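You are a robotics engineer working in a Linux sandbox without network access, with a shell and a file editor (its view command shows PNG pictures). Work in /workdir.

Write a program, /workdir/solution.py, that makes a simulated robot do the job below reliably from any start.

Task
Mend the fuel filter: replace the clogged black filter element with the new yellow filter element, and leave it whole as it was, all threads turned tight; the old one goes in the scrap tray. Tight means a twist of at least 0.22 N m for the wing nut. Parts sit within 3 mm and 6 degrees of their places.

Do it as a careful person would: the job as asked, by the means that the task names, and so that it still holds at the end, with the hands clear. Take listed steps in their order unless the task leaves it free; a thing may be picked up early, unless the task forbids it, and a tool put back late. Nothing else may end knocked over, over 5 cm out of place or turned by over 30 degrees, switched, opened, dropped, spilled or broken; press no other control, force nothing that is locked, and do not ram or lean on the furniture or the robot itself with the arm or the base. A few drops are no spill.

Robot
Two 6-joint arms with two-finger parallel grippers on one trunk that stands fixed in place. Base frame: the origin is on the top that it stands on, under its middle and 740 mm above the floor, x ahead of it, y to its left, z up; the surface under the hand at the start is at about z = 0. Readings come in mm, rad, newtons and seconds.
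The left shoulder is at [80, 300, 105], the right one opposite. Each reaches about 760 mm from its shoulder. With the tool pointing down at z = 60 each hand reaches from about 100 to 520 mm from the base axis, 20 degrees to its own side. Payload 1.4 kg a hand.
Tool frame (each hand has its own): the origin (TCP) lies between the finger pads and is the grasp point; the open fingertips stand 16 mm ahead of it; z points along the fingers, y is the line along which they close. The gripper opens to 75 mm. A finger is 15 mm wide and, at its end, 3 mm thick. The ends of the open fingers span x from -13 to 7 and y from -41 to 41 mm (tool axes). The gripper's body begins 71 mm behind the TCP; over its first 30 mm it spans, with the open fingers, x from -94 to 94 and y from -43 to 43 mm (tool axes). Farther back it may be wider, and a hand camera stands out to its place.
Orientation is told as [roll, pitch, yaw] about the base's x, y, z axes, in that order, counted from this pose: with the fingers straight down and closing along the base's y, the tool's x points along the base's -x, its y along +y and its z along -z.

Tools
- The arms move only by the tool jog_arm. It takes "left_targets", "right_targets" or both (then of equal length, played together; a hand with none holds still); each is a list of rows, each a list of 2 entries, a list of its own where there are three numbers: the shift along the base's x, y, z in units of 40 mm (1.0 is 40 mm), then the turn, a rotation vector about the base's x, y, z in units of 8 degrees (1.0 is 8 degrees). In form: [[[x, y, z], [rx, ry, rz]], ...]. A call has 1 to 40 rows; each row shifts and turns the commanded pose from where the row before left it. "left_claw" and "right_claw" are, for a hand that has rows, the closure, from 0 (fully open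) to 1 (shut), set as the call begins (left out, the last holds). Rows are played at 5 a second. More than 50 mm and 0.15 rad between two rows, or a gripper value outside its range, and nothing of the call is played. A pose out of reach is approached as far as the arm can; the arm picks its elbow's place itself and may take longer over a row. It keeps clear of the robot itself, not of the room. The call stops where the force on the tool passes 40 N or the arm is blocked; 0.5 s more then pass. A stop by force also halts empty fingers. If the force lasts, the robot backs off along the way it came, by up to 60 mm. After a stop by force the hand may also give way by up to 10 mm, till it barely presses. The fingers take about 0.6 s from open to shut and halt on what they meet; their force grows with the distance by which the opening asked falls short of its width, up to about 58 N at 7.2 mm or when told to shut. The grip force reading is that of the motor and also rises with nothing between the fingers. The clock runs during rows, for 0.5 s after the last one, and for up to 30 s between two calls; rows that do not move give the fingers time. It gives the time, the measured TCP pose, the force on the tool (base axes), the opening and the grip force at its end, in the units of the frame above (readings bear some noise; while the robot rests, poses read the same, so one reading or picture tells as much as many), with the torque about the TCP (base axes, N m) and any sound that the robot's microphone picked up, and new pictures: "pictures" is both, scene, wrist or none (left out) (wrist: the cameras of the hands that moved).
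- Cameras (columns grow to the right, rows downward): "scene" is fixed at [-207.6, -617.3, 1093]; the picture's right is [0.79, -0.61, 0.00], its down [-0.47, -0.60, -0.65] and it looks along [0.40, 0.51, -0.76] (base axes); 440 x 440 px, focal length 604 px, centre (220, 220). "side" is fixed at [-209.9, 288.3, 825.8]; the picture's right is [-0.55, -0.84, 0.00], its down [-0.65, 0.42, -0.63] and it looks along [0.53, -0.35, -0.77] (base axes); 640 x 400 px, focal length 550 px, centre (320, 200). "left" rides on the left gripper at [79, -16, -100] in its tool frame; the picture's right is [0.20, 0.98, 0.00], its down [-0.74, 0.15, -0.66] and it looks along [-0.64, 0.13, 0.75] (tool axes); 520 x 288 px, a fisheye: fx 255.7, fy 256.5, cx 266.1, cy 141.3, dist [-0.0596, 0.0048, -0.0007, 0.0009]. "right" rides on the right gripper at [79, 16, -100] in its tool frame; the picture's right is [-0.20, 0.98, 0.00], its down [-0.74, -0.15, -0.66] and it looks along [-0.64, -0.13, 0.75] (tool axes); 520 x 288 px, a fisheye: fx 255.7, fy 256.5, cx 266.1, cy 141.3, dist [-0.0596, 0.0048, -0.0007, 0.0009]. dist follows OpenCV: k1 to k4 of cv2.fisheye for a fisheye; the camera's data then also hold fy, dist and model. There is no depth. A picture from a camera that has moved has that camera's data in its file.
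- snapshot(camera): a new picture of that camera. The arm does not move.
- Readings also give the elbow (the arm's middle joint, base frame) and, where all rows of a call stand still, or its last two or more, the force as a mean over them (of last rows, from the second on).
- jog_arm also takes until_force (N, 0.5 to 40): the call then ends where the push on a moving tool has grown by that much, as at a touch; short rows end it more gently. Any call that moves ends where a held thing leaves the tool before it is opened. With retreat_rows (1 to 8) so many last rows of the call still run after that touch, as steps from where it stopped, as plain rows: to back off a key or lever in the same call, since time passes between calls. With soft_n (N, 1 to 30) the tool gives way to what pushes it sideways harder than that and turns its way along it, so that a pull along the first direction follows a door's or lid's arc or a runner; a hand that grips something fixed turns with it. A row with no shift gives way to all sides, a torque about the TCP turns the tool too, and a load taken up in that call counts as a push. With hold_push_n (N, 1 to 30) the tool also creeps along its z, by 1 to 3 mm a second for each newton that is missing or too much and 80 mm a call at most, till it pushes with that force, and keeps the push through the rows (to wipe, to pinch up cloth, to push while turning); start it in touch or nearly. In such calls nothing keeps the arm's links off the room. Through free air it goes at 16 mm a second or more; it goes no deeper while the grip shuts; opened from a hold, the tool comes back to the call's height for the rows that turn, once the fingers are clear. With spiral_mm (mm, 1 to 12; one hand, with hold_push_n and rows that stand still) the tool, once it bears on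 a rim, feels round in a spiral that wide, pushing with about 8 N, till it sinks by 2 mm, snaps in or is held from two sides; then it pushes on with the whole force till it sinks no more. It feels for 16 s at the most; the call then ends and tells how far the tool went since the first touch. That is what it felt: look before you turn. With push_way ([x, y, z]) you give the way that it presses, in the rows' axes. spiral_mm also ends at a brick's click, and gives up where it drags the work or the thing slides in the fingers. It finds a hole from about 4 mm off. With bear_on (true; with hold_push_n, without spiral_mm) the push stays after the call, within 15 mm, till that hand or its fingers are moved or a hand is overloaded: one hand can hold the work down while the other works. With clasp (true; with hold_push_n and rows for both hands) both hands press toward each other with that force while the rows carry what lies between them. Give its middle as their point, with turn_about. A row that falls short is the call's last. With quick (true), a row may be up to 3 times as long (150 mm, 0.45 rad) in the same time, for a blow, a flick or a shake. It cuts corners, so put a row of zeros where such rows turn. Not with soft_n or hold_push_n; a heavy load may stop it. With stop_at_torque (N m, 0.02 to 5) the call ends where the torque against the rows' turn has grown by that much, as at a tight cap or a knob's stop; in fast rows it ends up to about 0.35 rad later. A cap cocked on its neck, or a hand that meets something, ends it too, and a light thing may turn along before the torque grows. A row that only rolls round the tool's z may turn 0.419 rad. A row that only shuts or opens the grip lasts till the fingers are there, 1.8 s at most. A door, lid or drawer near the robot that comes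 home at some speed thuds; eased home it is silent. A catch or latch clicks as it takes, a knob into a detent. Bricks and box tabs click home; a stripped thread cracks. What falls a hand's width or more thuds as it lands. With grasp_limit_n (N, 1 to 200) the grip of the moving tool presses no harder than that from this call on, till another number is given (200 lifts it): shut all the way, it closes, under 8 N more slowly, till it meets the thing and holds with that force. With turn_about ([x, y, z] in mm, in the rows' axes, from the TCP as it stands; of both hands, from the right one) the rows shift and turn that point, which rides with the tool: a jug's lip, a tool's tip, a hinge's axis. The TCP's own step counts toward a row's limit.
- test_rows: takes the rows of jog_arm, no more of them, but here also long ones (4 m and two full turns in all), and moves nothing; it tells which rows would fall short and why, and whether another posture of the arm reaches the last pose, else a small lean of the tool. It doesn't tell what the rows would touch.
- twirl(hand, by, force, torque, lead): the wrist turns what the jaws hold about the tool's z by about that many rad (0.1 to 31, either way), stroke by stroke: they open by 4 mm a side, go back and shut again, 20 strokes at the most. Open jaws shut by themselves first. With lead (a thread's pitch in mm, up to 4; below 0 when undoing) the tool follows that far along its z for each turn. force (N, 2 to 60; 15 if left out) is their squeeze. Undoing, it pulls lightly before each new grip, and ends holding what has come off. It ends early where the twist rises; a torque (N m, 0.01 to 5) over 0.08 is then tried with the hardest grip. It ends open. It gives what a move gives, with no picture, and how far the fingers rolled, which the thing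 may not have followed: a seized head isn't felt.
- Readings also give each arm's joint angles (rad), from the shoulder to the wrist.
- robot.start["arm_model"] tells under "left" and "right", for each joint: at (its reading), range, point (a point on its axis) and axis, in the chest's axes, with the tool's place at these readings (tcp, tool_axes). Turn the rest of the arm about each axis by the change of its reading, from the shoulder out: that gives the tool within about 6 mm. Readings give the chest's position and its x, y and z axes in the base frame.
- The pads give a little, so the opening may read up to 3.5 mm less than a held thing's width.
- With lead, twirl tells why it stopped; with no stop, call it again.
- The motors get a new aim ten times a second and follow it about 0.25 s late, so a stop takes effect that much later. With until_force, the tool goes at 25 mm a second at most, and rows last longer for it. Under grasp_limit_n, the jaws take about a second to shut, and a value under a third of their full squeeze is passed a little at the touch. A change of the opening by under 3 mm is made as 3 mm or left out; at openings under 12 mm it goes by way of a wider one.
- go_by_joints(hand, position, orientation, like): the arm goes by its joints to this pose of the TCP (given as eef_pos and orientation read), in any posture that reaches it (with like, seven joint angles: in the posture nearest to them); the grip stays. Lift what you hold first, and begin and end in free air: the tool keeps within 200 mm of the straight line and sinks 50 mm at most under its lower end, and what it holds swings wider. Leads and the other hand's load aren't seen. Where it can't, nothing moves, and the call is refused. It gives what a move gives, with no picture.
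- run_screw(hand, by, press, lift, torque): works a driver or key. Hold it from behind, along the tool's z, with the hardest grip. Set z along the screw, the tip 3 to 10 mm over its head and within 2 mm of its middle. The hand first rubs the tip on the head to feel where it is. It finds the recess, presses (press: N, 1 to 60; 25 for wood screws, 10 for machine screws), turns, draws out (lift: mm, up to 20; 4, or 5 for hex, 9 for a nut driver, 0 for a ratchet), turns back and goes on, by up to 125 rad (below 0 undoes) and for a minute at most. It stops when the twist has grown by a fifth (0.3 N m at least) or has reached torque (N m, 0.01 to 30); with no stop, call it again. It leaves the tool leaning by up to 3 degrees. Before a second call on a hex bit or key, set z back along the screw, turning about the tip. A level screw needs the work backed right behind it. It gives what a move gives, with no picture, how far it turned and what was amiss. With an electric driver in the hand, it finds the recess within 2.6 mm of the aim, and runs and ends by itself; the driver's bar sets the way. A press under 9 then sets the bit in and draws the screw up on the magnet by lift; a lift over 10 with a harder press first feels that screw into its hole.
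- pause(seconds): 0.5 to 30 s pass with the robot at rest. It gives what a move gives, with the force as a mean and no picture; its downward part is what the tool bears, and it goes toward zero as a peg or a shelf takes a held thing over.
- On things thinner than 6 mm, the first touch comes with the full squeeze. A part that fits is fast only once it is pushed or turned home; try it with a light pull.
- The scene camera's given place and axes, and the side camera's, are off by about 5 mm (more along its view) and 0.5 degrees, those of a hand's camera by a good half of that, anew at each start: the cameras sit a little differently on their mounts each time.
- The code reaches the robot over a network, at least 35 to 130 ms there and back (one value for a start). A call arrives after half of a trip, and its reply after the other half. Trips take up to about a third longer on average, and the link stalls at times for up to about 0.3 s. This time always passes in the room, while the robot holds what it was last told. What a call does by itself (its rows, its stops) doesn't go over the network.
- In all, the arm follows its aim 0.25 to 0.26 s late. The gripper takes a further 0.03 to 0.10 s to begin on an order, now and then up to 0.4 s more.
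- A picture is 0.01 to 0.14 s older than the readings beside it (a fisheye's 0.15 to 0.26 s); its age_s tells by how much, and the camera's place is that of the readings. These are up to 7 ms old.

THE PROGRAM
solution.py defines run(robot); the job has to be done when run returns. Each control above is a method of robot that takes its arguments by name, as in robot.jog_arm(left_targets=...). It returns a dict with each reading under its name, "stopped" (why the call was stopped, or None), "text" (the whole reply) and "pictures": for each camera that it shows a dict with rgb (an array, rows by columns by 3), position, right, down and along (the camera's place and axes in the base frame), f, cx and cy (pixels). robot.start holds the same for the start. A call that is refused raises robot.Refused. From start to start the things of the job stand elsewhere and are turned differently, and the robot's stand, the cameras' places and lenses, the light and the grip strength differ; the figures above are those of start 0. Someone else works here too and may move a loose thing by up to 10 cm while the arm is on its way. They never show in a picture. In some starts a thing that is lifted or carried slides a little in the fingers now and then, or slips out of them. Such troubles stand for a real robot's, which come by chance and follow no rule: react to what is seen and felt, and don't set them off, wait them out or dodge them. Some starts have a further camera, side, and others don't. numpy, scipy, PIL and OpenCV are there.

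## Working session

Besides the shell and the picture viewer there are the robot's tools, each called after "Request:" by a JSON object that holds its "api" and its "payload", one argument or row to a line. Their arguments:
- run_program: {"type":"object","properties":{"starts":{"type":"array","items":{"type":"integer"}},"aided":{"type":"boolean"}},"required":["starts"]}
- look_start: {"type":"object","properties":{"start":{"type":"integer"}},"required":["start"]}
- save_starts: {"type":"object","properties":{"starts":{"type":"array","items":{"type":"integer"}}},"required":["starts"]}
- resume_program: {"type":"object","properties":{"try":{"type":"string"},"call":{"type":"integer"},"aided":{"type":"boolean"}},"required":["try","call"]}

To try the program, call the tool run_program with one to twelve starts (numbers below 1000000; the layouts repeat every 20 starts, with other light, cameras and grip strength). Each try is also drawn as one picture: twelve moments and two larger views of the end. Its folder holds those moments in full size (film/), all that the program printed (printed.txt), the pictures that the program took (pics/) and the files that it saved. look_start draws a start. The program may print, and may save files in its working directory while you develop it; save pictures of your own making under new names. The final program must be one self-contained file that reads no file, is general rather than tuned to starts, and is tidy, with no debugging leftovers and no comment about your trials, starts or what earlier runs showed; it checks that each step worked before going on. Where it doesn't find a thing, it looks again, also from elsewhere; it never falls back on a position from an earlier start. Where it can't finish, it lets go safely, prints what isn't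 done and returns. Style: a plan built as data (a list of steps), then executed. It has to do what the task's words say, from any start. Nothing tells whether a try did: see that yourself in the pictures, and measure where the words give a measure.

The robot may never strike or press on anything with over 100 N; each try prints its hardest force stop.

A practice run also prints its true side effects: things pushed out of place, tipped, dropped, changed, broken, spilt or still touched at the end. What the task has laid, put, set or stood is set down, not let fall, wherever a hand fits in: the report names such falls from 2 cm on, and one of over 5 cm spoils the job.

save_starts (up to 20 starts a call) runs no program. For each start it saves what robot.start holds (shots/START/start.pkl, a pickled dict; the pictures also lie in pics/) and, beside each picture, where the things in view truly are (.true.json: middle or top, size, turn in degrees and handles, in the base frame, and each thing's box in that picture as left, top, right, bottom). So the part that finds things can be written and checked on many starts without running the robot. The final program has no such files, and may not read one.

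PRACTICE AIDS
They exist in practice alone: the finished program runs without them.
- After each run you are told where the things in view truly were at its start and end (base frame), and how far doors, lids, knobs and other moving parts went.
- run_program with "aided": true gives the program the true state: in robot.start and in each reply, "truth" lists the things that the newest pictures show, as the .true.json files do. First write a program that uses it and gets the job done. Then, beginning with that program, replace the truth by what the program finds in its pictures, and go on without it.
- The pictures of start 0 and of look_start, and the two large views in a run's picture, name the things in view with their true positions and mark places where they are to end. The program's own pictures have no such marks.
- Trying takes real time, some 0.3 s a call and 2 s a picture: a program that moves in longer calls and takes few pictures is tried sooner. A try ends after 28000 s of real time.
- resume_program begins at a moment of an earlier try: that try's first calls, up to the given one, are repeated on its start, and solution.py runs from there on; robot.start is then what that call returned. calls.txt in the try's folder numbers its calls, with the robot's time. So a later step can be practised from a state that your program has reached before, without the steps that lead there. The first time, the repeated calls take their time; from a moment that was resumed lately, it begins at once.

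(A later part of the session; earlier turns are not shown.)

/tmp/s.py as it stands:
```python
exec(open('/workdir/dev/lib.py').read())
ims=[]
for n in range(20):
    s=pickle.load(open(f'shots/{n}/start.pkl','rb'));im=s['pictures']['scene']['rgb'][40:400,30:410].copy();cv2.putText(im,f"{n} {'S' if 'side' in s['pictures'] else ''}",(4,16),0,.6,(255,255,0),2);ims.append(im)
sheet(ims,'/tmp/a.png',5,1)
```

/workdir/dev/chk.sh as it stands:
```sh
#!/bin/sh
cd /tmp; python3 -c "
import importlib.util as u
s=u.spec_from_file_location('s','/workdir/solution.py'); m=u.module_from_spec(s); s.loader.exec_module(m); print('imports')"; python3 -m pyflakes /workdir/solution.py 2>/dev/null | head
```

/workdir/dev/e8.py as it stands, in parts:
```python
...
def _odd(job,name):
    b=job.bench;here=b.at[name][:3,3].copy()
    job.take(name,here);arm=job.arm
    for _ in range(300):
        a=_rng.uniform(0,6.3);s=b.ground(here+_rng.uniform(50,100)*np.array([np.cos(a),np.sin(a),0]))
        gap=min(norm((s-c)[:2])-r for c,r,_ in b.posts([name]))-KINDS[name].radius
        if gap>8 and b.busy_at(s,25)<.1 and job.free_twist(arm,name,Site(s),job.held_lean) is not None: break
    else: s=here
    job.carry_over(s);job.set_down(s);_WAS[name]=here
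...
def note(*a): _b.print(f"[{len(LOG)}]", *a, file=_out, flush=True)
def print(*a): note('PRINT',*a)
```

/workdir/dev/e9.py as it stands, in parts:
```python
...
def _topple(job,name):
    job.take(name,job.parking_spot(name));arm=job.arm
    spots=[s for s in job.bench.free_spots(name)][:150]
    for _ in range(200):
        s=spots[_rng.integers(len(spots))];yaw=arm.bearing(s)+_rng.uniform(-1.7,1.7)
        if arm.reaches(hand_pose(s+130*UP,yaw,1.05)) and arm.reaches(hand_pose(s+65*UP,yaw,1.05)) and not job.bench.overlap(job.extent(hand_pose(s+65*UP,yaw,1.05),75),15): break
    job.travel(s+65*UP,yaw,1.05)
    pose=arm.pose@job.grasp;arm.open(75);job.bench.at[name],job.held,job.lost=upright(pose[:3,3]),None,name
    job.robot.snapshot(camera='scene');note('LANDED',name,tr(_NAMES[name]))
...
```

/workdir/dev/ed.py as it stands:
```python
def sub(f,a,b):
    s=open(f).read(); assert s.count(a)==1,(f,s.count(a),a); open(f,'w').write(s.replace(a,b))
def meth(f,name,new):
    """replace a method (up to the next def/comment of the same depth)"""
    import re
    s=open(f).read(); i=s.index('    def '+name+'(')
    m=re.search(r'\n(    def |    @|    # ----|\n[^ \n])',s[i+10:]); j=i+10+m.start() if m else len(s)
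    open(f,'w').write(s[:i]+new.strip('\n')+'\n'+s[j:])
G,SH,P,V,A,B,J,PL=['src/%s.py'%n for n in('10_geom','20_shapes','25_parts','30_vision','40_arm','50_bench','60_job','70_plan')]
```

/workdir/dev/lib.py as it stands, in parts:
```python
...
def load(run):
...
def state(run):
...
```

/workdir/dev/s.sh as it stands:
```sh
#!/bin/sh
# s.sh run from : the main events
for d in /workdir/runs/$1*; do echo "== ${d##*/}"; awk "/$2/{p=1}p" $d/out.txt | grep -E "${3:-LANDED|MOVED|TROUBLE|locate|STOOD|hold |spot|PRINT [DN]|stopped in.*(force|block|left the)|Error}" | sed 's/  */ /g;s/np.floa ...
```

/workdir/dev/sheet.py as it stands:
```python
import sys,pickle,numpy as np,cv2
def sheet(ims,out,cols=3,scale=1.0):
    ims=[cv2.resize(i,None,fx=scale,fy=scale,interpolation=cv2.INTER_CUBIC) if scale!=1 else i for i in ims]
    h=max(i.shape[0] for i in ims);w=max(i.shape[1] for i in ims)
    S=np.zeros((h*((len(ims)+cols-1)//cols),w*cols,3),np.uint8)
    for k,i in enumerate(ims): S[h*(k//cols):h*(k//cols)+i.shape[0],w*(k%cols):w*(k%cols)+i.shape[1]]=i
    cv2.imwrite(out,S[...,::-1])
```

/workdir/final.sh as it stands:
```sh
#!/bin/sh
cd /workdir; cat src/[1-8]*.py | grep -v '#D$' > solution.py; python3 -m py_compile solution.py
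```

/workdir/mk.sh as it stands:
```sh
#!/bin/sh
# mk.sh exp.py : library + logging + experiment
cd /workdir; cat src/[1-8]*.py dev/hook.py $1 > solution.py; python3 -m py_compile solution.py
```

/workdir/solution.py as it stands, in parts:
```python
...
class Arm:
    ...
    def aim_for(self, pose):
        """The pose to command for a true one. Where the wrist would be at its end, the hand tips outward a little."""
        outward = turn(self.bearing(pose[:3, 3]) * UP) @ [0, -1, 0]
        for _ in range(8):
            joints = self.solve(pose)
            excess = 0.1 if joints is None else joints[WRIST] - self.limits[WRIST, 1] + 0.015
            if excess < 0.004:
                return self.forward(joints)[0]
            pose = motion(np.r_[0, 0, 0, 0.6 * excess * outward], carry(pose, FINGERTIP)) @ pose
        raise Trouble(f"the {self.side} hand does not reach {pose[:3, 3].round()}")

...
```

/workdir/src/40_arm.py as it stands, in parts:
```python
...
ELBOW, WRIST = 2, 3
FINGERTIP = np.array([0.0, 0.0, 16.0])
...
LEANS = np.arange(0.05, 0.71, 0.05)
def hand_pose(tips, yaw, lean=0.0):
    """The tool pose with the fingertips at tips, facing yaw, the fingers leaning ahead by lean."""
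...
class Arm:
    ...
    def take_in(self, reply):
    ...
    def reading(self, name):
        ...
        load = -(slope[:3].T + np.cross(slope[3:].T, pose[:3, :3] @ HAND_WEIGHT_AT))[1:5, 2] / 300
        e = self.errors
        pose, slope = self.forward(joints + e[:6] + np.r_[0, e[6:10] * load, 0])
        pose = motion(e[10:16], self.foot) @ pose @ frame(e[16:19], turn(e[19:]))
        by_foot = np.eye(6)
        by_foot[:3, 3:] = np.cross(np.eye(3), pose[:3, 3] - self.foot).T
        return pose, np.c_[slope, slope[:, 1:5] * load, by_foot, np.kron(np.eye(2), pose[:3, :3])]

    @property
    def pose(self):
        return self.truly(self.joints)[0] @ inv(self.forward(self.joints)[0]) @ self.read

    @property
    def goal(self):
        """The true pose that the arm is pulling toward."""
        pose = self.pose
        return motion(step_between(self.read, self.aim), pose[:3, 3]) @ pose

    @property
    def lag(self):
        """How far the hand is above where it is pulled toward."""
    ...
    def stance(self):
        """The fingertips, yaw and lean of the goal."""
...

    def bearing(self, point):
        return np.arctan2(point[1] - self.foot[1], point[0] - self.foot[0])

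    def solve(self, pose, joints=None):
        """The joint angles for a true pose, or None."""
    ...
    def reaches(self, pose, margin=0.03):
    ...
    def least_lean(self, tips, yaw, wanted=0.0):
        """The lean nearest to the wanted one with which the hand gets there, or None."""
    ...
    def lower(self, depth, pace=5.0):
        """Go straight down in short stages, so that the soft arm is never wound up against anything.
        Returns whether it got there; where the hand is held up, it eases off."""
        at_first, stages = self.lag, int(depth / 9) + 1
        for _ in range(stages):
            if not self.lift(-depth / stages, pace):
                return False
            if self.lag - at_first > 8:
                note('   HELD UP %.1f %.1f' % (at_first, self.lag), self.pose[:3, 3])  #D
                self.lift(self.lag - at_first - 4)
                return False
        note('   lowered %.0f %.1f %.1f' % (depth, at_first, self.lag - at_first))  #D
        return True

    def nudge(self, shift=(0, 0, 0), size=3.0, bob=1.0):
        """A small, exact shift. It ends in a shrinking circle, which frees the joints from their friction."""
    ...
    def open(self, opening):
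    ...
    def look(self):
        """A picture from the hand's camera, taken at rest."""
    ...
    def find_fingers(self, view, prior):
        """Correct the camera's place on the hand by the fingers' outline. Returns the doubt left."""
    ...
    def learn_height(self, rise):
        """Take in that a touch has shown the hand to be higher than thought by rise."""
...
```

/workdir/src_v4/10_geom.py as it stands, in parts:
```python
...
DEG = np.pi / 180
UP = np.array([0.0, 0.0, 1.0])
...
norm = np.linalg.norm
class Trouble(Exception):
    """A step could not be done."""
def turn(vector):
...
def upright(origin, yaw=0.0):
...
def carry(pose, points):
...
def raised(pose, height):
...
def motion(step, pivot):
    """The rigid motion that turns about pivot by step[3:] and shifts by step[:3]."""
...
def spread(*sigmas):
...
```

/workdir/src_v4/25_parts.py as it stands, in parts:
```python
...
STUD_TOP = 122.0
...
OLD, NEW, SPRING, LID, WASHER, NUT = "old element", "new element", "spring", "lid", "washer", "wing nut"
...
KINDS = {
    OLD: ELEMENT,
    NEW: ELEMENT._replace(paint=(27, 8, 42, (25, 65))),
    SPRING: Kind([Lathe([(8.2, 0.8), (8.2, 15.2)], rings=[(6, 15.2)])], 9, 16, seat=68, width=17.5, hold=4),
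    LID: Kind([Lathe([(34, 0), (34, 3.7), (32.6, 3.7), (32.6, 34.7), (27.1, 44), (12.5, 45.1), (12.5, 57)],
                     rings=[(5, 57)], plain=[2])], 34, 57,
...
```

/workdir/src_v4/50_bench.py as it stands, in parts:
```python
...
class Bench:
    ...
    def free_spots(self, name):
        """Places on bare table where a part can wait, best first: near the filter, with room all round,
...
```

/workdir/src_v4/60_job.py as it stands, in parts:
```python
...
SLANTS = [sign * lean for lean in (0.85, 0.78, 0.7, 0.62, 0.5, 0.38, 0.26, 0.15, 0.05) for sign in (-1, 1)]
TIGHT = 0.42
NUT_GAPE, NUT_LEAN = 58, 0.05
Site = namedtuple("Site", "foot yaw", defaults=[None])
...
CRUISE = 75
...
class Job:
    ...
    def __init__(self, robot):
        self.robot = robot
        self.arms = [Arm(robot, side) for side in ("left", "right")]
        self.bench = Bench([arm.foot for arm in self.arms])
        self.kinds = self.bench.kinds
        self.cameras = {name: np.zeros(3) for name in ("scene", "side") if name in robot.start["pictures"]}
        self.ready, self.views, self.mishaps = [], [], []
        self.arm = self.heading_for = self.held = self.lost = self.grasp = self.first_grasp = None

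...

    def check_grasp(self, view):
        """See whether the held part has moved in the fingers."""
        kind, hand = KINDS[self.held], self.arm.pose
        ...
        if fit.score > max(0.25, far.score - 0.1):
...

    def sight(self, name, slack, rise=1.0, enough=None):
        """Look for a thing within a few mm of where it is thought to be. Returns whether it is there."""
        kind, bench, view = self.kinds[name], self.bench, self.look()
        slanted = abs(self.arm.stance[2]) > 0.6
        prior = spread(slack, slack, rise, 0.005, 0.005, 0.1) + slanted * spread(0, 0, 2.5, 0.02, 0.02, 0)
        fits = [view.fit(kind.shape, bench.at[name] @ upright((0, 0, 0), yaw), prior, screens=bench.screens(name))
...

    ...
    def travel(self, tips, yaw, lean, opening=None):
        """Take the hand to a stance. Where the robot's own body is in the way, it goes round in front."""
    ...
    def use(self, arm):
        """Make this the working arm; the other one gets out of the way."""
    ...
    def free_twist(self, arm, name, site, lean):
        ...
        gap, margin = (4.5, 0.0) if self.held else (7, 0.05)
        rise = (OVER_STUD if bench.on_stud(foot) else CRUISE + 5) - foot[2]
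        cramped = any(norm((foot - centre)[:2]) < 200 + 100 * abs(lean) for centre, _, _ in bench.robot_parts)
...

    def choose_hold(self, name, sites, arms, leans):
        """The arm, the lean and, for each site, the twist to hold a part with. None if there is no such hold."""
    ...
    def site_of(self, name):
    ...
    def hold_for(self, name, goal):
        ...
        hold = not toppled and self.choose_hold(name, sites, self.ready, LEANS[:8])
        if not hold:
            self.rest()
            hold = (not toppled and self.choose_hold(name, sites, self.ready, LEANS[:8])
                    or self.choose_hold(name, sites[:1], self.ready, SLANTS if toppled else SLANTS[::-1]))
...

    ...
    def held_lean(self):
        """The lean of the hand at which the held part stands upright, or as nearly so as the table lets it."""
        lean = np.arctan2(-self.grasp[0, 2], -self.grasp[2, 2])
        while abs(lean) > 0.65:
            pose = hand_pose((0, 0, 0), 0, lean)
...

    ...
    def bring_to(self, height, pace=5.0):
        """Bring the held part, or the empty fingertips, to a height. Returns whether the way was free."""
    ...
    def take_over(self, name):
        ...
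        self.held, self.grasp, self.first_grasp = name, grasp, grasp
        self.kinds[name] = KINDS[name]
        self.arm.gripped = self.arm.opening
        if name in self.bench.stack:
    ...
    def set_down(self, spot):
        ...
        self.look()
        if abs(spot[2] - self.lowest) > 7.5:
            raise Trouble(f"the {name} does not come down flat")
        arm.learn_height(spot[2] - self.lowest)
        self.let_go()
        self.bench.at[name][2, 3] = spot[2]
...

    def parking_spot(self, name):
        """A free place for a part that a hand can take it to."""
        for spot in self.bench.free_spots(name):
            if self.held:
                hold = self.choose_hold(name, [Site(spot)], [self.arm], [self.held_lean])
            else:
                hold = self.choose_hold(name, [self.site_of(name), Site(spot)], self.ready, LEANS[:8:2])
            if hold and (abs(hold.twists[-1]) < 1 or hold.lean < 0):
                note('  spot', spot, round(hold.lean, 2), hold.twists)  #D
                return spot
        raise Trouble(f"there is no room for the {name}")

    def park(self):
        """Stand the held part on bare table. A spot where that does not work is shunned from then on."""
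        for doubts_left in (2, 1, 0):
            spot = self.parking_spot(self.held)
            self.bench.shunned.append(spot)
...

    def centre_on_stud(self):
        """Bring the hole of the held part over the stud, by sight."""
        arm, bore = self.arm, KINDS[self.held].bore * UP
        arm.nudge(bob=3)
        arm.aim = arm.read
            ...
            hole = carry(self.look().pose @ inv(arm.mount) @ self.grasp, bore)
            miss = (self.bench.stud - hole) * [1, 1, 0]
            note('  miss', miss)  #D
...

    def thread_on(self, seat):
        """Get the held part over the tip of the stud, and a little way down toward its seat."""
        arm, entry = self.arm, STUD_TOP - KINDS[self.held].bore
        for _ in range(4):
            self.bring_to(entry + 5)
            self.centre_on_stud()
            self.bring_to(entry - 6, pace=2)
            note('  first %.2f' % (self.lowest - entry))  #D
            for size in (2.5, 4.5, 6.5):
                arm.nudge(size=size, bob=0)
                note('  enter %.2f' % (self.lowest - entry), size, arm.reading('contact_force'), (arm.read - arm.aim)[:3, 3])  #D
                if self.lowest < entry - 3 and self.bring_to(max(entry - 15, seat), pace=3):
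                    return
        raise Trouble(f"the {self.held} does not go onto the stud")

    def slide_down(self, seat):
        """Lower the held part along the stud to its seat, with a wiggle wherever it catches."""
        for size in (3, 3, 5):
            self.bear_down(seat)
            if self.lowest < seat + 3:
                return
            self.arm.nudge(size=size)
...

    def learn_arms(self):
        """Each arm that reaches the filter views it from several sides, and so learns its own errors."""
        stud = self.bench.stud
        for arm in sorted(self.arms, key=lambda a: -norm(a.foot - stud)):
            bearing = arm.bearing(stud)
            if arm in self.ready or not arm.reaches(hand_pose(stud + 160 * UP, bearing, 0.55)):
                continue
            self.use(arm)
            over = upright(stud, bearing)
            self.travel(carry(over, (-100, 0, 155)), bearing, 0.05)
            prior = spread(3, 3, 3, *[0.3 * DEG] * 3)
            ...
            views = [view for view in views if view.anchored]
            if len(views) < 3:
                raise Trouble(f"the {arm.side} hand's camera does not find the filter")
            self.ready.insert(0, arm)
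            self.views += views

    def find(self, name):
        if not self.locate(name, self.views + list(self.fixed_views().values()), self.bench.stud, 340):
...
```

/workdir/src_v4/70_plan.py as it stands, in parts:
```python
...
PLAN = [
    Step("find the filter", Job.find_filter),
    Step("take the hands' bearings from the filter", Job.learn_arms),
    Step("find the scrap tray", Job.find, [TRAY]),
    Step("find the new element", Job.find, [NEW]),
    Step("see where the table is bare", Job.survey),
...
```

```bash
cd /workdir && cat > /tmp/e.py <<'E'
exec(open('dev/ed.py').read())
sub(A,'at_first, stages = self.lag, int(depth / 9) + 1','at_first, stages = min(self.lag, 1.5), int(depth / 8) + 1')
sub(J,'''    def centre_on_stud(self):
        """Bring the hole of the held part over the stud, by sight."""
        arm, bore = self.arm, KINDS[self.held].bore * UP
''','''    def centre_on(self, point):
        """Bring the hole of the held part over a point, by sight."""
        arm, bore = self.arm, KINDS[self.held].bore * UP
''')
sub(J,'miss = (self.bench.stud - hole)','miss = (point - hole)')
meth(J,'thread_on','''
    def thread_on(self, seat):
        """Get the held part over the tip of the stud, and a little way down toward its seat.
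        The camera is least sure along its line of sight, so further tries are made ahead and behind."""
        arm, entry = self.arm, STUD_TOP - KINDS[self.held].bore
        for ahead in (0, 2, -2, 3.5):
            self.bring_to(entry + 5)
            self.centre_on(carry(upright(self.bench.stud, arm.stance[1]), (ahead, 0, 0)))
            self.bring_to(entry - 6, pace=2)
            note('  first %.2f' % (self.lowest - entry), ahead)  #D
            for size in (2.5, 6.5):
                arm.nudge(size=size, bob=0)
                note('  enter %.2f' % (self.lowest - entry), size, arm.reading('contact_force'), (arm.read - arm.aim)[:3, 3])  #D
                if self.lowest < entry - 4.5:
                    break
            if self.lowest < entry - 3:
                self.bring_to(max(entry - 14, seat), pace=3)
                if self.lowest < max(entry - 7.5, seat + 3):
                    return
        raise Trouble(f"the {self.held} does not go onto the stud")
''')
sub(J,'''            if len(views) < 3:
                raise Trouble(f"the {arm.side} hand's camera does not find the filter")
            self.ready.insert(0, arm)
            self.views += views
''','''            if len(views) >= 3:
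                self.ready.insert(0, arm)
                self.views += views
''')
s=open(J).read();i=s.index('    def learn_arms');j=s.index('    def find(self')
s=s[:i]+'''    def learn_arms(self):
        """The arm nearer to the filter has to get its bearings; the other one is used only if it does, too."""
        far, near = sorted(self.arms, key=lambda arm: -norm(arm.foot - self.bench.stud))
        for arm in (far, far, near):
            if arm not in self.ready:
                self.take_bearings(arm)
        if near not in self.ready:
            raise Trouble(f"the {near.side} hand's camera does not find the filter")

'''+s[j:]
s=s.replace('''    def check_grasp(self''','''    def take_bearings(self, arm):
        """View the filter from several sides, from which the arm learns its own errors."""
        stud, views = self.bench.stud, []
        bearing = arm.bearing(stud)
        if not arm.reaches(hand_pose(stud + 160 * UP, bearing, 0.55)):
            return
        self.use(arm)
        over = upright(stud, bearing)
        self.travel(carry(over, (-100, 0, 155)), bearing, 0.05)
        prior = spread(3, 3, 3, *[0.3 * DEG] * 3)
        for opening in (75, 25, 55):
            arm.open(opening)
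            prior = arm.find_fingers(arm.look(), prior)
        for ahead, height, twist in VIEWPOINTS:
            tips = carry(over, (ahead, 0, height))
            lean = arm.least_lean(tips, bearing + twist, 0.05)
            if lean is not None and (ahead or views):
                self.travel(tips, bearing + twist, lean)
                views += filter(lambda view: view.anchored, [self.look()])
        if len(views) >= 3:
            self.ready.insert(0, arm)
            self.views += views

    def check_grasp(self''')
s=s.replace('''                views += filter(lambda view: view.anchored, [self.look()])
''','''                view = self.look()
                if view.anchored:
                    views.append(view)
''')
s=s.replace('TIGHT = 0.42\n','VIEWPOINTS = ((-100, 155, 0), (-55, 150, 0), (0, 165, 0), (0, 144, 1.4), (0, 144, -1.4), (0, 144, 0))\nTIGHT = 0.42\n')
open(J,'w').write(s)
sub(J,'''        if not hold:
            raise Trouble(f"no hand gets''','''        if not hold:
            self.lost = None if name in self.bench.stack else name
            raise Trouble(f"no hand gets''')
sub(J,'''        lean = np.arctan2(-self.grasp[0, 2], -self.grasp[2, 2])
''','''        lean = np.clip(np.arctan2(-self.grasp[0, 2], -self.grasp[2, 2]), -self.most_lean, self.most_lean)
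''')
sub(J,'''        self.arm = self.heading_for''','''        self.most_lean = np.pi
        self.arm = self.heading_for''')
sub(J,'''        self.kinds[name] = KINDS[name]
        self.arm.gripped''','''        self.kinds[name], self.most_lean = KINDS[name], np.pi
        self.arm.gripped''')
meth(J,'parking_spot','''
    def parking_spot(self, name):
        """A free place for a part that a hand can take it to. Where there is none, the next try asks for less."""
        for spot in self.bench.free_spots(name):
            if self.held:
                hold = self.choose_hold(name, [Site(spot)], [self.arm], [self.held_lean])
            else:
                hold = self.choose_hold(name, [self.site_of(name), Site(spot)], self.ready, LEANS[:8:2])
            if hold and (abs(hold.twists[-1]) < 1 or hold.lean < 0):
                note('  spot', spot, round(hold.lean, 2), hold.twists)  #D
                return spot
        self.bench.shunned.clear()
        if self.held:
            self.most_lean = max(abs(self.held_lean) - 0.3, 0.4)
        raise Trouble(f"there is no room for the {name}")
''')
sub(J,'''        if abs(spot[2] - self.lowest) > 7.5:
            raise Trouble(f"the {name} does not come down flat")
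        arm.learn_height(spot[2] - self.lowest)
''','''        if abs(spot[2] - self.lowest) > (15 if arm.slanted else 7.5):
            raise Trouble(f"the {name} does not come down flat")
        if not arm.slanted:
            arm.learn_height(spot[2] - self.lowest)
''')
sub(J,'''        slanted = abs(self.arm.stance[2]) > 0.6
        prior = spread(slack, slack, rise, 0.005, 0.005, 0.1) + slanted * spread''','''        prior = spread(slack, slack, rise, 0.005, 0.005, 0.1) + self.arm.slanted * spread''')
sub(A,'''    def bearing(self''','''    @property
    def slanted(self):
        return abs(self.stance[2]) > 0.6

    def bearing(self''')
sub('dev/e8.py','if gap>8 and b.busy_at','if gap>8 and s[0]<b.stud[0]+115 and min(norm(s-c) for c,_,_ in b.robot_parts)>118 and b.busy_at')
E
python3 /tmp/e.py && dev/chk.sh; cat dev/e7.py dev/e9.py
```

```text
imports
# the test rig lets parts go on purpose, to practise finding them again
_rng=np.random.default_rng();_todo={}
_co=Job.carry_over;_jog=Arm.jog
def _co2(self,place):
    key=(self.held,bool(self.bench.on_stud(place)))
    if key not in _todo:
        _todo[key]=1
        if _rng.random()<CHANCE: self.arm.drop=self
    _co(self,place)
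def _jog2(self,steps,opening=None,**kw):
    job=getattr(self,'drop',None)
    if job and len(steps)>4:
        self.drop=None;k=int(_rng.integers(1,len(steps)-2));g=self.gripped
        _jog(self,steps[:k]);self.gripped=None
        note('DROP',job.held,(self.pose@job.grasp)[:3,3]-job.bench.stud)
        _jog(self,steps[k:k+1],opening=min(g+12,75));self.gripped=g
        try: _jog(self,np.zeros((2,6)),opening=0)
        finally:
            self.robot.snapshot(camera='scene');self.robot.snapshot(camera='side');note('LANDED',tr(_NAMES[job.held]))
    return _jog(self,steps,opening,**kw)
Job.carry_over=_co2;Arm.jog=_jog2
CHANCE=.6
# the test rig topples parts on purpose, to practise standing them up
ORDER=(SPRING,NEW,LID)
_rng=np.random.default_rng()
def _topple(job,name):
    job.take(name,job.parking_spot(name));arm=job.arm
    spots=[s for s in job.bench.free_spots(name)][:150]
    for _ in range(200):
        s=spots[_rng.integers(len(spots))];yaw=arm.bearing(s)+_rng.uniform(-1.7,1.7)
        if arm.reaches(hand_pose(s+130*UP,yaw,1.05)) and arm.reaches(hand_pose(s+65*UP,yaw,1.05)) and not job.bench.overlap(job.extent(hand_pose(s+65*UP,yaw,1.05),75),15): break
    job.travel(s+65*UP,yaw,1.05)
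    pose=arm.pose@job.grasp;arm.open(75);job.bench.at[name],job.held,job.lost=upright(pose[:3,3]),None,name
    job.robot.snapshot(camera='scene');note('LANDED',name,tr(_NAMES[name]))
def _raise(job,name):
    job.recover()
    job.take(name,job.bench.stud+resting_height(name)*UP);job.park();note('STOOD',name,tr(_NAMES[name]))
PLAN[11:11]=[Step(f'{w} {n}',f,[n]) for n in ORDER for w,f in (('topple',_topple),('raise',_raise))]
ATTEMPTS=4
import builtins as _b
def note(*a): _b.print(f"[{len(LOG)}]", *a, file=_out, flush=True)
def print(*a): note('PRINT',*a)
```

```bash
cd /workdir && cat > /tmp/e.py <<'E'
exec(open('dev/ed.py').read())
sub(J,'else CRUISE + 5) - foot[2]','else CRUISE + 20 * abs(lean)) - foot[2]')
sub('dev/e9.py','ORDER=(SPRING,NEW,LID)','ORDER=(LID,NEW)')
sub('dev/e9.py','ATTEMPTS=4\n','del PLAN[15:-1]\n')
E
python3 /tmp/e.py && ./mk.sh dev/e9.py
```

```text
(no output)
```

Request:
{"api": "run_program", "payload": {
  "starts": [42,53,60,65],
  "aided": true
}}

```text
start 42: the program ran to its end; ended at 852 s after 429 calls; force stops 0; side effects: none; picture: runs/028_start42/film.png
truly, at the start (base frame, mm): yellow filter element middle [165.0, 116.0, 25.0], turned 23.0 degrees; filter lid middle [248.0, -26.0, 73.0], turned -86.0 degrees; nylon sealing washer middle [248.0, -26.0, 105.0], turned -86.0 degrees; wing nut middle [248.0, -26.0, 120.0], turned -86.0 degrees; scrap top [231.0, -180.0, 4.0], turned -74.0 degrees; pump barrel middle [345.0, -286.0, 36.0], turned -86.0 degrees; delivery valve middle [349.0, -342.0, 23.0], turned -86.0 degrees; pump barrel middle [300.0, -290.0, 36.0], turned -86.0 degrees; delivery valve middle [304.0, -345.0, 23.0], turned -86.0 degrees; copper washer middle [352.0, -394.0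, 21.0], turned -86.0 degrees; pump barrel middle [255.0, -293.0, 36.0], turned -86.0 degrees; parts board middle [283.0, -369.0, 22.0], turned -86.0 degrees; copper washer middle [307.0, -397.0, 21.0], turned -86.0 degrees; delivery valve middle [259.0, -349.0, 23.0], turned -86.0 degrees; valve spring middle [356.0, -444.0, 22.0], turned -86.0 degrees; copper washer middle [263.0, -401.0, 21.0], turned -86.0 degrees
truly, at the end (base frame, mm): yellow filter element middle [165.0, 116.0, 25.0], turned 23.0 degrees; element spring middle [287.0, 125.0, 8.0], turned -34.0 degrees; filter lid middle [284.0, 298.0, 29.0], turned 25.0 degrees; nylon sealing washer middle [272.0, 170.0, 4.0], turned -65.0 degrees; wing nut middle [244.0, 98.0, 10.0], turned -157.0 degrees; clogged black filter element middle [231.0, -181.0, 29.0], turned -104.0 degrees; scrap top [231.0, -180.0, 4.0], turned -74.0 degrees; pump barrel middle [300.0, -290.0, 36.0], turned -86.0 degrees; pump barrel middle [255.0, -293.0, 36.0], turned -86.0 degrees; delivery valve middle [304.0, -345.0, 23.0], turned -86.0 degrees; pump barrel middle [345.0, -286.0, 36.0], turned -86.0 degrees; delivery valve middle [259.0, -349.0, 23.0], turned -86.0 degrees; copper washer middle [307.0, -397.0, 21.0], turned -86.0 degrees; parts board middle [283.0, -369.0, 22.0], turned -86.0 degrees; delivery valve middle [349.0, -342.0, 23.0], turned -86.0 degrees; copper washer middle [263.0, -401.0, 21.0], turned -86.0 degrees

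start 53: the program ran to its end; ended at 1181 s after 705 calls; force stops 0; side effects: none; picture: runs/028_start53/film.png
truly, at the start (base frame, mm): yellow filter element middle [129.0, 107.0, 25.0], turned 172.0 degrees; filter lid middle [253.0, -38.0, 73.0], turned -94.0 degrees; nylon sealing washer middle [253.0, -38.0, 105.0], turned -94.0 degrees; wing nut middle [253.0, -38.0, 120.0], turned -94.0 degrees; scrap top [227.0, -181.0, 4.0], turned -88.0 degrees; pump barrel middle [312.0, -309.0, 36.0], turned -94.0 degrees; pump barrel middle [267.0, -306.0, 36.0], turned -94.0 degrees; pump barrel middle [222.0, -303.0, 36.0], turned -94.0 degrees; delivery valve middle [308.0, -365.0, 23.0], turned -94.0 degrees; delivery valve middle [263.0, -362.0, 23.0], turned -94.0 degrees; parts board middle [239.0, -382.0, 22.0], turned -94.0 degrees; delivery valve middle [218.0, -359.0, 23.0], turned -94.0 degrees; pump barrel middle [177.0, -300.0, 36.0], turned -94.0 degrees; copper washer middle [305.0, -417.0, 21.0], turned -94.0 degrees; copper washer middle [260.0, -414.0, 21.0], turned -94.0 degrees; delivery valve middle [174.0, -356.0, 23.0], turned -94.0 degrees
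truly, at the end (base frame, mm): yellow filter element middle [295.0, 170.0, 25.0], turned -74.0 degrees; element spring middle [204.0, 170.0, 8.0], turned -39.0 degrees; filter lid middle [133.0, -6.0, 29.0], turned 104.0 degrees; nylon sealing washer middle [313.0, 81.0, 4.0], turned -76.0 degrees; wing nut middle [224.0, 94.0, 10.0], turned -135.0 degrees; clogged black filter element middle [227.0, -182.0, 29.0], turned -112.0 degrees; scrap top [227.0, -181.0, 4.0], turned -88.0 degrees; pump barrel middle [267.0, -306.0, 36.0], turned -94.0 degrees; pump barrel middle [312.0, -309.0, 36.0], turned -94.0 degrees; pump barrel middle [222.0, -303.0, 36.0], turned -94.0 degrees; delivery valve middle [263.0, -362.0, 23.0], turned -94.0 degrees; delivery valve middle [308.0, -365.0, 23.0], turned -94.0 degrees; delivery valve middle [218.0, -359.0, 23.0], turned -94.0 degrees; parts board middle [239.0, -382.0, 22.0], turned -94.0 degrees; copper washer middle [260.0, -414.0, 21.0], turned -94.0 degrees; copper washer middle [305.0, -417.0, 21.0], turned -94.0 degrees

start 60: the program ran to its end; ended at 1053 s after 445 calls; force stops 0; side effects: none; picture: runs/028_start60/film.png
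truly, at the start (base frame, mm): yellow filter element middle [287.0, 200.0, 25.0], turned -48.0 degrees; filter lid middle [248.0, 41.0, 73.0], turned -87.0 degrees; nylon sealing washer middle [248.0, 41.0, 105.0], turned -87.0 degrees; wing nut middle [248.0, 41.0, 120.0], turned -87.0 degrees; scrap top [290.0, -111.0, 4.0], turned -75.0 degrees; delivery valve middle [340.0, -279.0, 23.0], turned -87.0 degrees; copper washer middle [342.0, -330.0, 21.0], turned -87.0 degrees; pump barrel middle [337.0, -223.0, 36.0], turned -87.0 degrees; valve spring middle [344.0, -380.0, 22.0], turned -87.0 degrees; delivery valve middle [295.0, -281.0, 23.0], turned -87.0 degrees; copper washer middle [297.0, -333.0, 21.0], turned -87.0 degrees; pump barrel middle [292.0, -225.0, 36.0], turned -87.0 degrees; valve spring middle [300.0, -382.0, 22.0], turned -87.0 degrees; parts board middle [273.0, -304.0, 22.0], turned -87.0 degrees; delivery valve middle [250.0, -283.0, 23.0], turned -87.0 degrees; copper washer middle [252.0, -335.0, 21.0], turned -87.0 degrees
truly, at the end (base frame, mm): yellow filter element middle [287.0, 200.0, 25.0], turned -48.0 degrees; element spring middle [249.0, 144.0, 8.0], turned -109.0 degrees; filter lid middle [218.0, 338.0, 29.0], turned 134.0 degrees; nylon sealing washer middle [144.0, 118.0, 4.0], turned -77.0 degrees; wing nut middle [188.0, 175.0, 10.0], turned -46.0 degrees; clogged black filter element middle [287.0, -112.0, 29.0], turned -109.0 degrees; scrap top [290.0, -111.0, 4.0], turned -75.0 degrees; copper washer middle [252.0, -335.0, 21.0], turned -87.0 degrees; copper washer middle [297.0, -333.0, 21.0], turned -87.0 degrees; valve spring middle [255.0, -385.0, 22.0], turned -87.0 degrees; valve spring middle [300.0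, -382.0, 22.0], turned -87.0 degrees; copper washer middle [207.0, -337.0, 21.0], turned -87.0 degrees; delivery valve middle [250.0, -283.0, 23.0], turned -87.0 degrees; delivery valve middle [295.0, -281.0, 23.0], turned -87.0 degrees; valve spring middle [210.0, -387.0, 22.0], turned -87.0 degrees; copper washer middle [342.0, -330.0, 21.0], turned -87.0 degrees

start 65: the program ran to its end; ended at 1024 s after 543 calls; force stops 0; side effects: none; picture: runs/028_start65/film.png
truly, at the start (base frame, mm): yellow filter element middle [145.0, 44.0, 25.0], turned -151.0 degrees; filter lid middle [290.0, 14.0, 73.0], turned -89.0 degrees; nylon sealing washer middle [290.0, 14.0, 105.0], turned -89.0 degrees; wing nut middle [290.0, 14.0, 120.0], turned -89.0 degrees; scrap top [229.0, -117.0, 4.0], turned -98.0 degrees; pump barrel middle [371.0, -252.0, 36.0], turned -89.0 degrees; delivery valve middle [372.0, -308.0, 23.0], turned -89.0 degrees; pump barrel middle [326.0, -253.0, 36.0], turned -89.0 degrees; copper washer middle [373.0, -360.0, 21.0], turned -89.0 degrees; delivery valve middle [327.0, -309.0, 23.0], turned -89.0 degrees; copper washer middle [328.0, -361.0, 21.0], turned -89.0 degrees; parts board middle [305.0, -331.0, 22.0], turned -89.0 degrees; pump barrel middle [281.0, -253.0, 36.0], turned -89.0 degrees; delivery valve middle [282.0, -309.0, 23.0], turned -89.0 degrees; valve spring middle [373.0, -410.0, 22.0], turned -89.0 degrees; copper washer middle [283.0, -361.0, 21.0], turned -89.0 degrees
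truly, at the end (base frame, mm): yellow filter element middle [284.0, 342.0, 25.0], turned -41.0 degrees; element spring middle [222.0, 179.0, 8.0], turned -76.0 degrees; filter lid middle [340.0, 252.0, 29.0], turned 114.0 degrees; nylon sealing washer middle [205.0, 120.0, 4.0], turned -91.0 degrees; wing nut middle [295.0, 161.0, 10.0], turned -34.0 degrees; clogged black filter element middle [231.0, -114.0, 29.0], turned -105.0 degrees; scrap top [229.0, -117.0, 4.0], turned -98.0 degrees; copper washer middle [283.0, -361.0, 21.0], turned -89.0 degrees; copper washer middle [238.0, -362.0, 21.0], turned -89.0 degrees; delivery valve middle [282.0, -309.0, 23.0], turned -89.0 degrees; delivery valve middle [237.0, -310.0, 23.0], turned -89.0 degrees; pump barrel middle [281.0, -253.0, 36.0], turned -89.0 degrees; pump barrel middle [236.0, -254.0, 36.0], turned -89.0 degrees; copper washer middle [328.0, -361.0, 21.0], turned -89.0 degrees; parts board middle [305.0, -331.0, 22.0], turned -89.0 degrees; delivery valve middle [327.0, -309.0, 23.0], turned -89.0 degrees
```

```bash
cd /workdir; dev/s.sh 028 "STEP topple" "LANDED|STOOD|TROUBLE|locate|hold |HELD|spot|Error" 130 | head -80
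```

```text
== 028_start42
[335] spot [282.83 264.26 0. ] 0.05 [0, 0]
[335] hold left 0.05 [0 0]
[362] LANDED lid ([369.0, 346.0, 29.0], 170.0, 137)
[376] locate lid 137 err [-1.5 7.2 0.8] tilt 137/136
[377] hold left 0.5 [-0.8]
[396] spot [282.83 264.26 0. ] -1.02 [1.6]
[410] HELD UP -3.1 9.0 [283.71 250.67 55.01]
[416] TROUBLE the lid does not stand where it was put
[418] TROUBLE the left hand does not reach [283. 250. 119.]
== 028_start53
[325] spot [296.05 172.77 0. ] 0.05 [0, 0]
[325] hold left 0.05 [0 0]
[352] LANDED lid ([366.0, 196.0, 29.0], 87.0, 136)
[366] locate lid 137 err [9.2 0.9 0.8] tilt 137/137
[367] hold left -0.15 [0.2]
[370] hold left -0.15 [0.3]
[389] spot [296.05 172.77 0. ] 0.94 [-0.4]
[409] TROUBLE the lid does not stand where it was put
[423] locate lid 137 err [1.9 1.8 0.8] tilt 137/137
[425] hold left 0.85 [-0.3]
[443] spot [281.05 292.77 0. ] -1.0 [1.6]
[457] HELD UP -1.4 12.1 [282.57 287.36 54.24]
[463] TROUBLE the lid does not stand where it was put
[477] locate lid 0 err [ 0.2 3.3 -0.5] tilt 0/0
[479] hold left 0.25 [0 0]
[495] spot [131.05 -7.23 0. ] 0.25 [0]
[514] STOOD lid ([133.0, -6.0, 29.0], 104.0, 0)
[516] spot [131.05 127.77 0. ] 0.05 [0, 0]
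[518] hold left 0.05 [0 0]
[538] LANDED new element ([136.0, 126.0, 27.0], 161.0, 90)
[552] locate new element 90 err [ 0.8 0.1 -0. ] tilt 90/90
[564] hold left 0.78 [-0.8]
[648] TROUBLE there is no room for the new element
[650] spot [296.05 172.77 0. ] -0.49 [1.2]
[671] hold left 0.2 [0 0]
[686] spot [296.05 172.77 0. ] 0.18 [0]
[704] STOOD new element ([295.0, 170.0, 25.0], -74.0, 0)
== 028_start60
[335] spot [278.23 308.93 0. ] 0.05 [0, 0]
[335] hold left 0.05 [0 0]
[353] LANDED lid ([213.0, 348.0, 31.0], 137.0, 129)
[367] locate lid 137 err [-4.7 4.3 0.8] tilt 137/137
[368] TROUBLE no hand gets at the lid
[381] locate lid 137 err [-6.8 5.1 0.8] tilt 137/137
[383] TROUBLE no hand gets at the lid
[396] locate lid 137 err [-6.4 5.5 0.8] tilt 137/137
[398] TROUBLE no hand gets at the lid
[411] locate lid 137 err [-5.7 4.9 0.8] tilt 137/137
[413] TROUBLE no hand gets at the lid
[426] locate lid 137 err [-6.3 5.6 0.8] tilt 137/137
[428] TROUBLE no hand gets at the lid
[441] locate lid 137 err [-6.4 5.5 0.8] tilt 137/137
[443] TROUBLE no hand gets at the lid
== 028_start65
[318] spot [334.92 247.38 0. ] 0.05 [0, 0]
[318] hold left 0.05 [0 0]
[343] LANDED lid ([365.0, 256.0, 33.0], 162.0, 92)
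[357] locate lid 92 err [-0.5 2.9 0.1] tilt 92/92
[358] hold left -0.62 [1.5]
[377] spot [334.92 247.38 0. ] 0.87 [0]
[396] hold left 0.2 [0 0]
[410] spot [334.92 247.38 0. ] 0.2 [0]
[428] STOOD lid ([340.0, 252.0, 29.0], 114.0, 0)
[429] spot [274.92 337.38 0. ] 0.05 [0, 0]
[430] hold left 0.05 [0 0]
[456] LANDED new element ([384.0, 325.0, 27.0], -95.0, 90)
[470] locate new element 90 err [-2.2 3.7 -0. ] tilt 90/90
[471] hold left -0.15 [-0.1]
[489] spot [274.92 337.38 0. ] 0.93 [0.8]
[508] hold left 0.15 [0 0]
[523] spot [274.92 337.38 0. ] 0.13 [0]
[542] STOOD new element ([284.0, 342.0, 25.0], -41.0, 180)
```

```bash
cd /workdir && cat > /tmp/a.py <<'E'
exec(open('dev/lib.py').read())
job=state('022_start42');arm=job.arms[0]
d=pickle.load(open('runs/028_start42/log.pkl','rb'));arm.take_in(d['log'][417][2]);arm.aim=arm.read
print(arm.stance,arm.joints,arm.limits.T)
for h in (10,30,50,70,90):
    pose=raised(arm.goal,h);outward = turn(arm.bearing(pose[:3, 3]) * UP) @ [0, -1, 0];L=[]
    for _ in range(12):
        j=arm.solve(pose);ex=0.1 if j is None else j[WRIST]-arm.limits[WRIST,1]+.015;L.append(ex)
        if ex<.004:break
        pose = motion(np.r_[0, 0, 0, 0.6 * ex * outward], carry(pose, FINGERTIP)) @ pose
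    print(h,np.array(L)*10,j)
E
python3 /tmp/a.py
```

```text
(array([278.38, 234.06,  78.67]), np.float64(1.4519225492073473), np.float64(-1.0176258728118528)) [-0.43  0.35  2.15  1.32  0.73  0.69] [[-2.58 -1.54  0.03 -1.54  0.03 -2.06]
 [ 3.02  2.06  3.05  1.54  3.11  2.06]]
10 [-1.59] [-0.43  0.33  2.13  1.36  0.73  0.69]
30 [-0.79] [-0.43  0.28  2.1   1.44  0.73  0.69]
50 [0.] [-0.43  0.24  2.06  1.52  0.73  0.69]
70 [0.79 0.62 0.48 0.38 0.3  0.24 0.19 0.15 0.12 0.1  0.08 0.06] [-0.46  0.17  2.07  1.53  0.65  0.55]
90 [1.58 1.24 0.99 0.79 0.64 0.53 0.44 0.36 0.3  0.26 0.22 0.18] [-0.49  0.11  2.09  1.54  0.55  0.36]
```

```bash
cd /workdir && python3 - <<'E'
exec(open('dev/ed.py').read())
sub(A,'''        for _ in range(8):
            joints = self.solve(pose)''','''        for _ in range(25):
            joints = self.solve(pose)''')
sub(A,'excess = 0.1 if joints is None','excess = 0.035 if joints is None')
E
./final.sh; awk 'length>120{print FILENAME": "FNR": "length}' solution.py; python3 -m pyflakes solution.py 2>&1 | head; python3 - <<'E'
import re,ast
s=open('/workdir/solution.py').read()
t=ast.parse(s)
names={n.name for n in ast.walk(t) if isinstance(n,(ast.FunctionDef,ast.ClassDef))}|{x.id for n in t.body if isinstance(n,ast.Assign) for tt in n.targets for x in ast.walk(tt) if isinstance(x,ast.Name)}
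print([n for n in names if len(re.findall(r'\b'+n+r'\b',s))<2], s.count('\n'))
for f in ast.walk(t):
    if isinstance(f,ast.FunctionDef):
        st={n.id for n in ast.walk(f) if isinstance(n,ast.Name) and isinstance(n.ctx,ast.Store)}|{a.arg for a in f.args.args}
        ld={n.id for n in ast.walk(f) if isinstance(n,ast.Name) and isinstance(n.ctx,ast.Load)}
        if st-ld-{'_','self'}: print(f.name,st-ld-{'_','self'})
E
./mk.sh
```

```text
python3.13: No module named pyflakes
['run'] 1720
edges {'eye'}
edges {'eye'}
hides {'eye'}
level_votes {'vote'}
```

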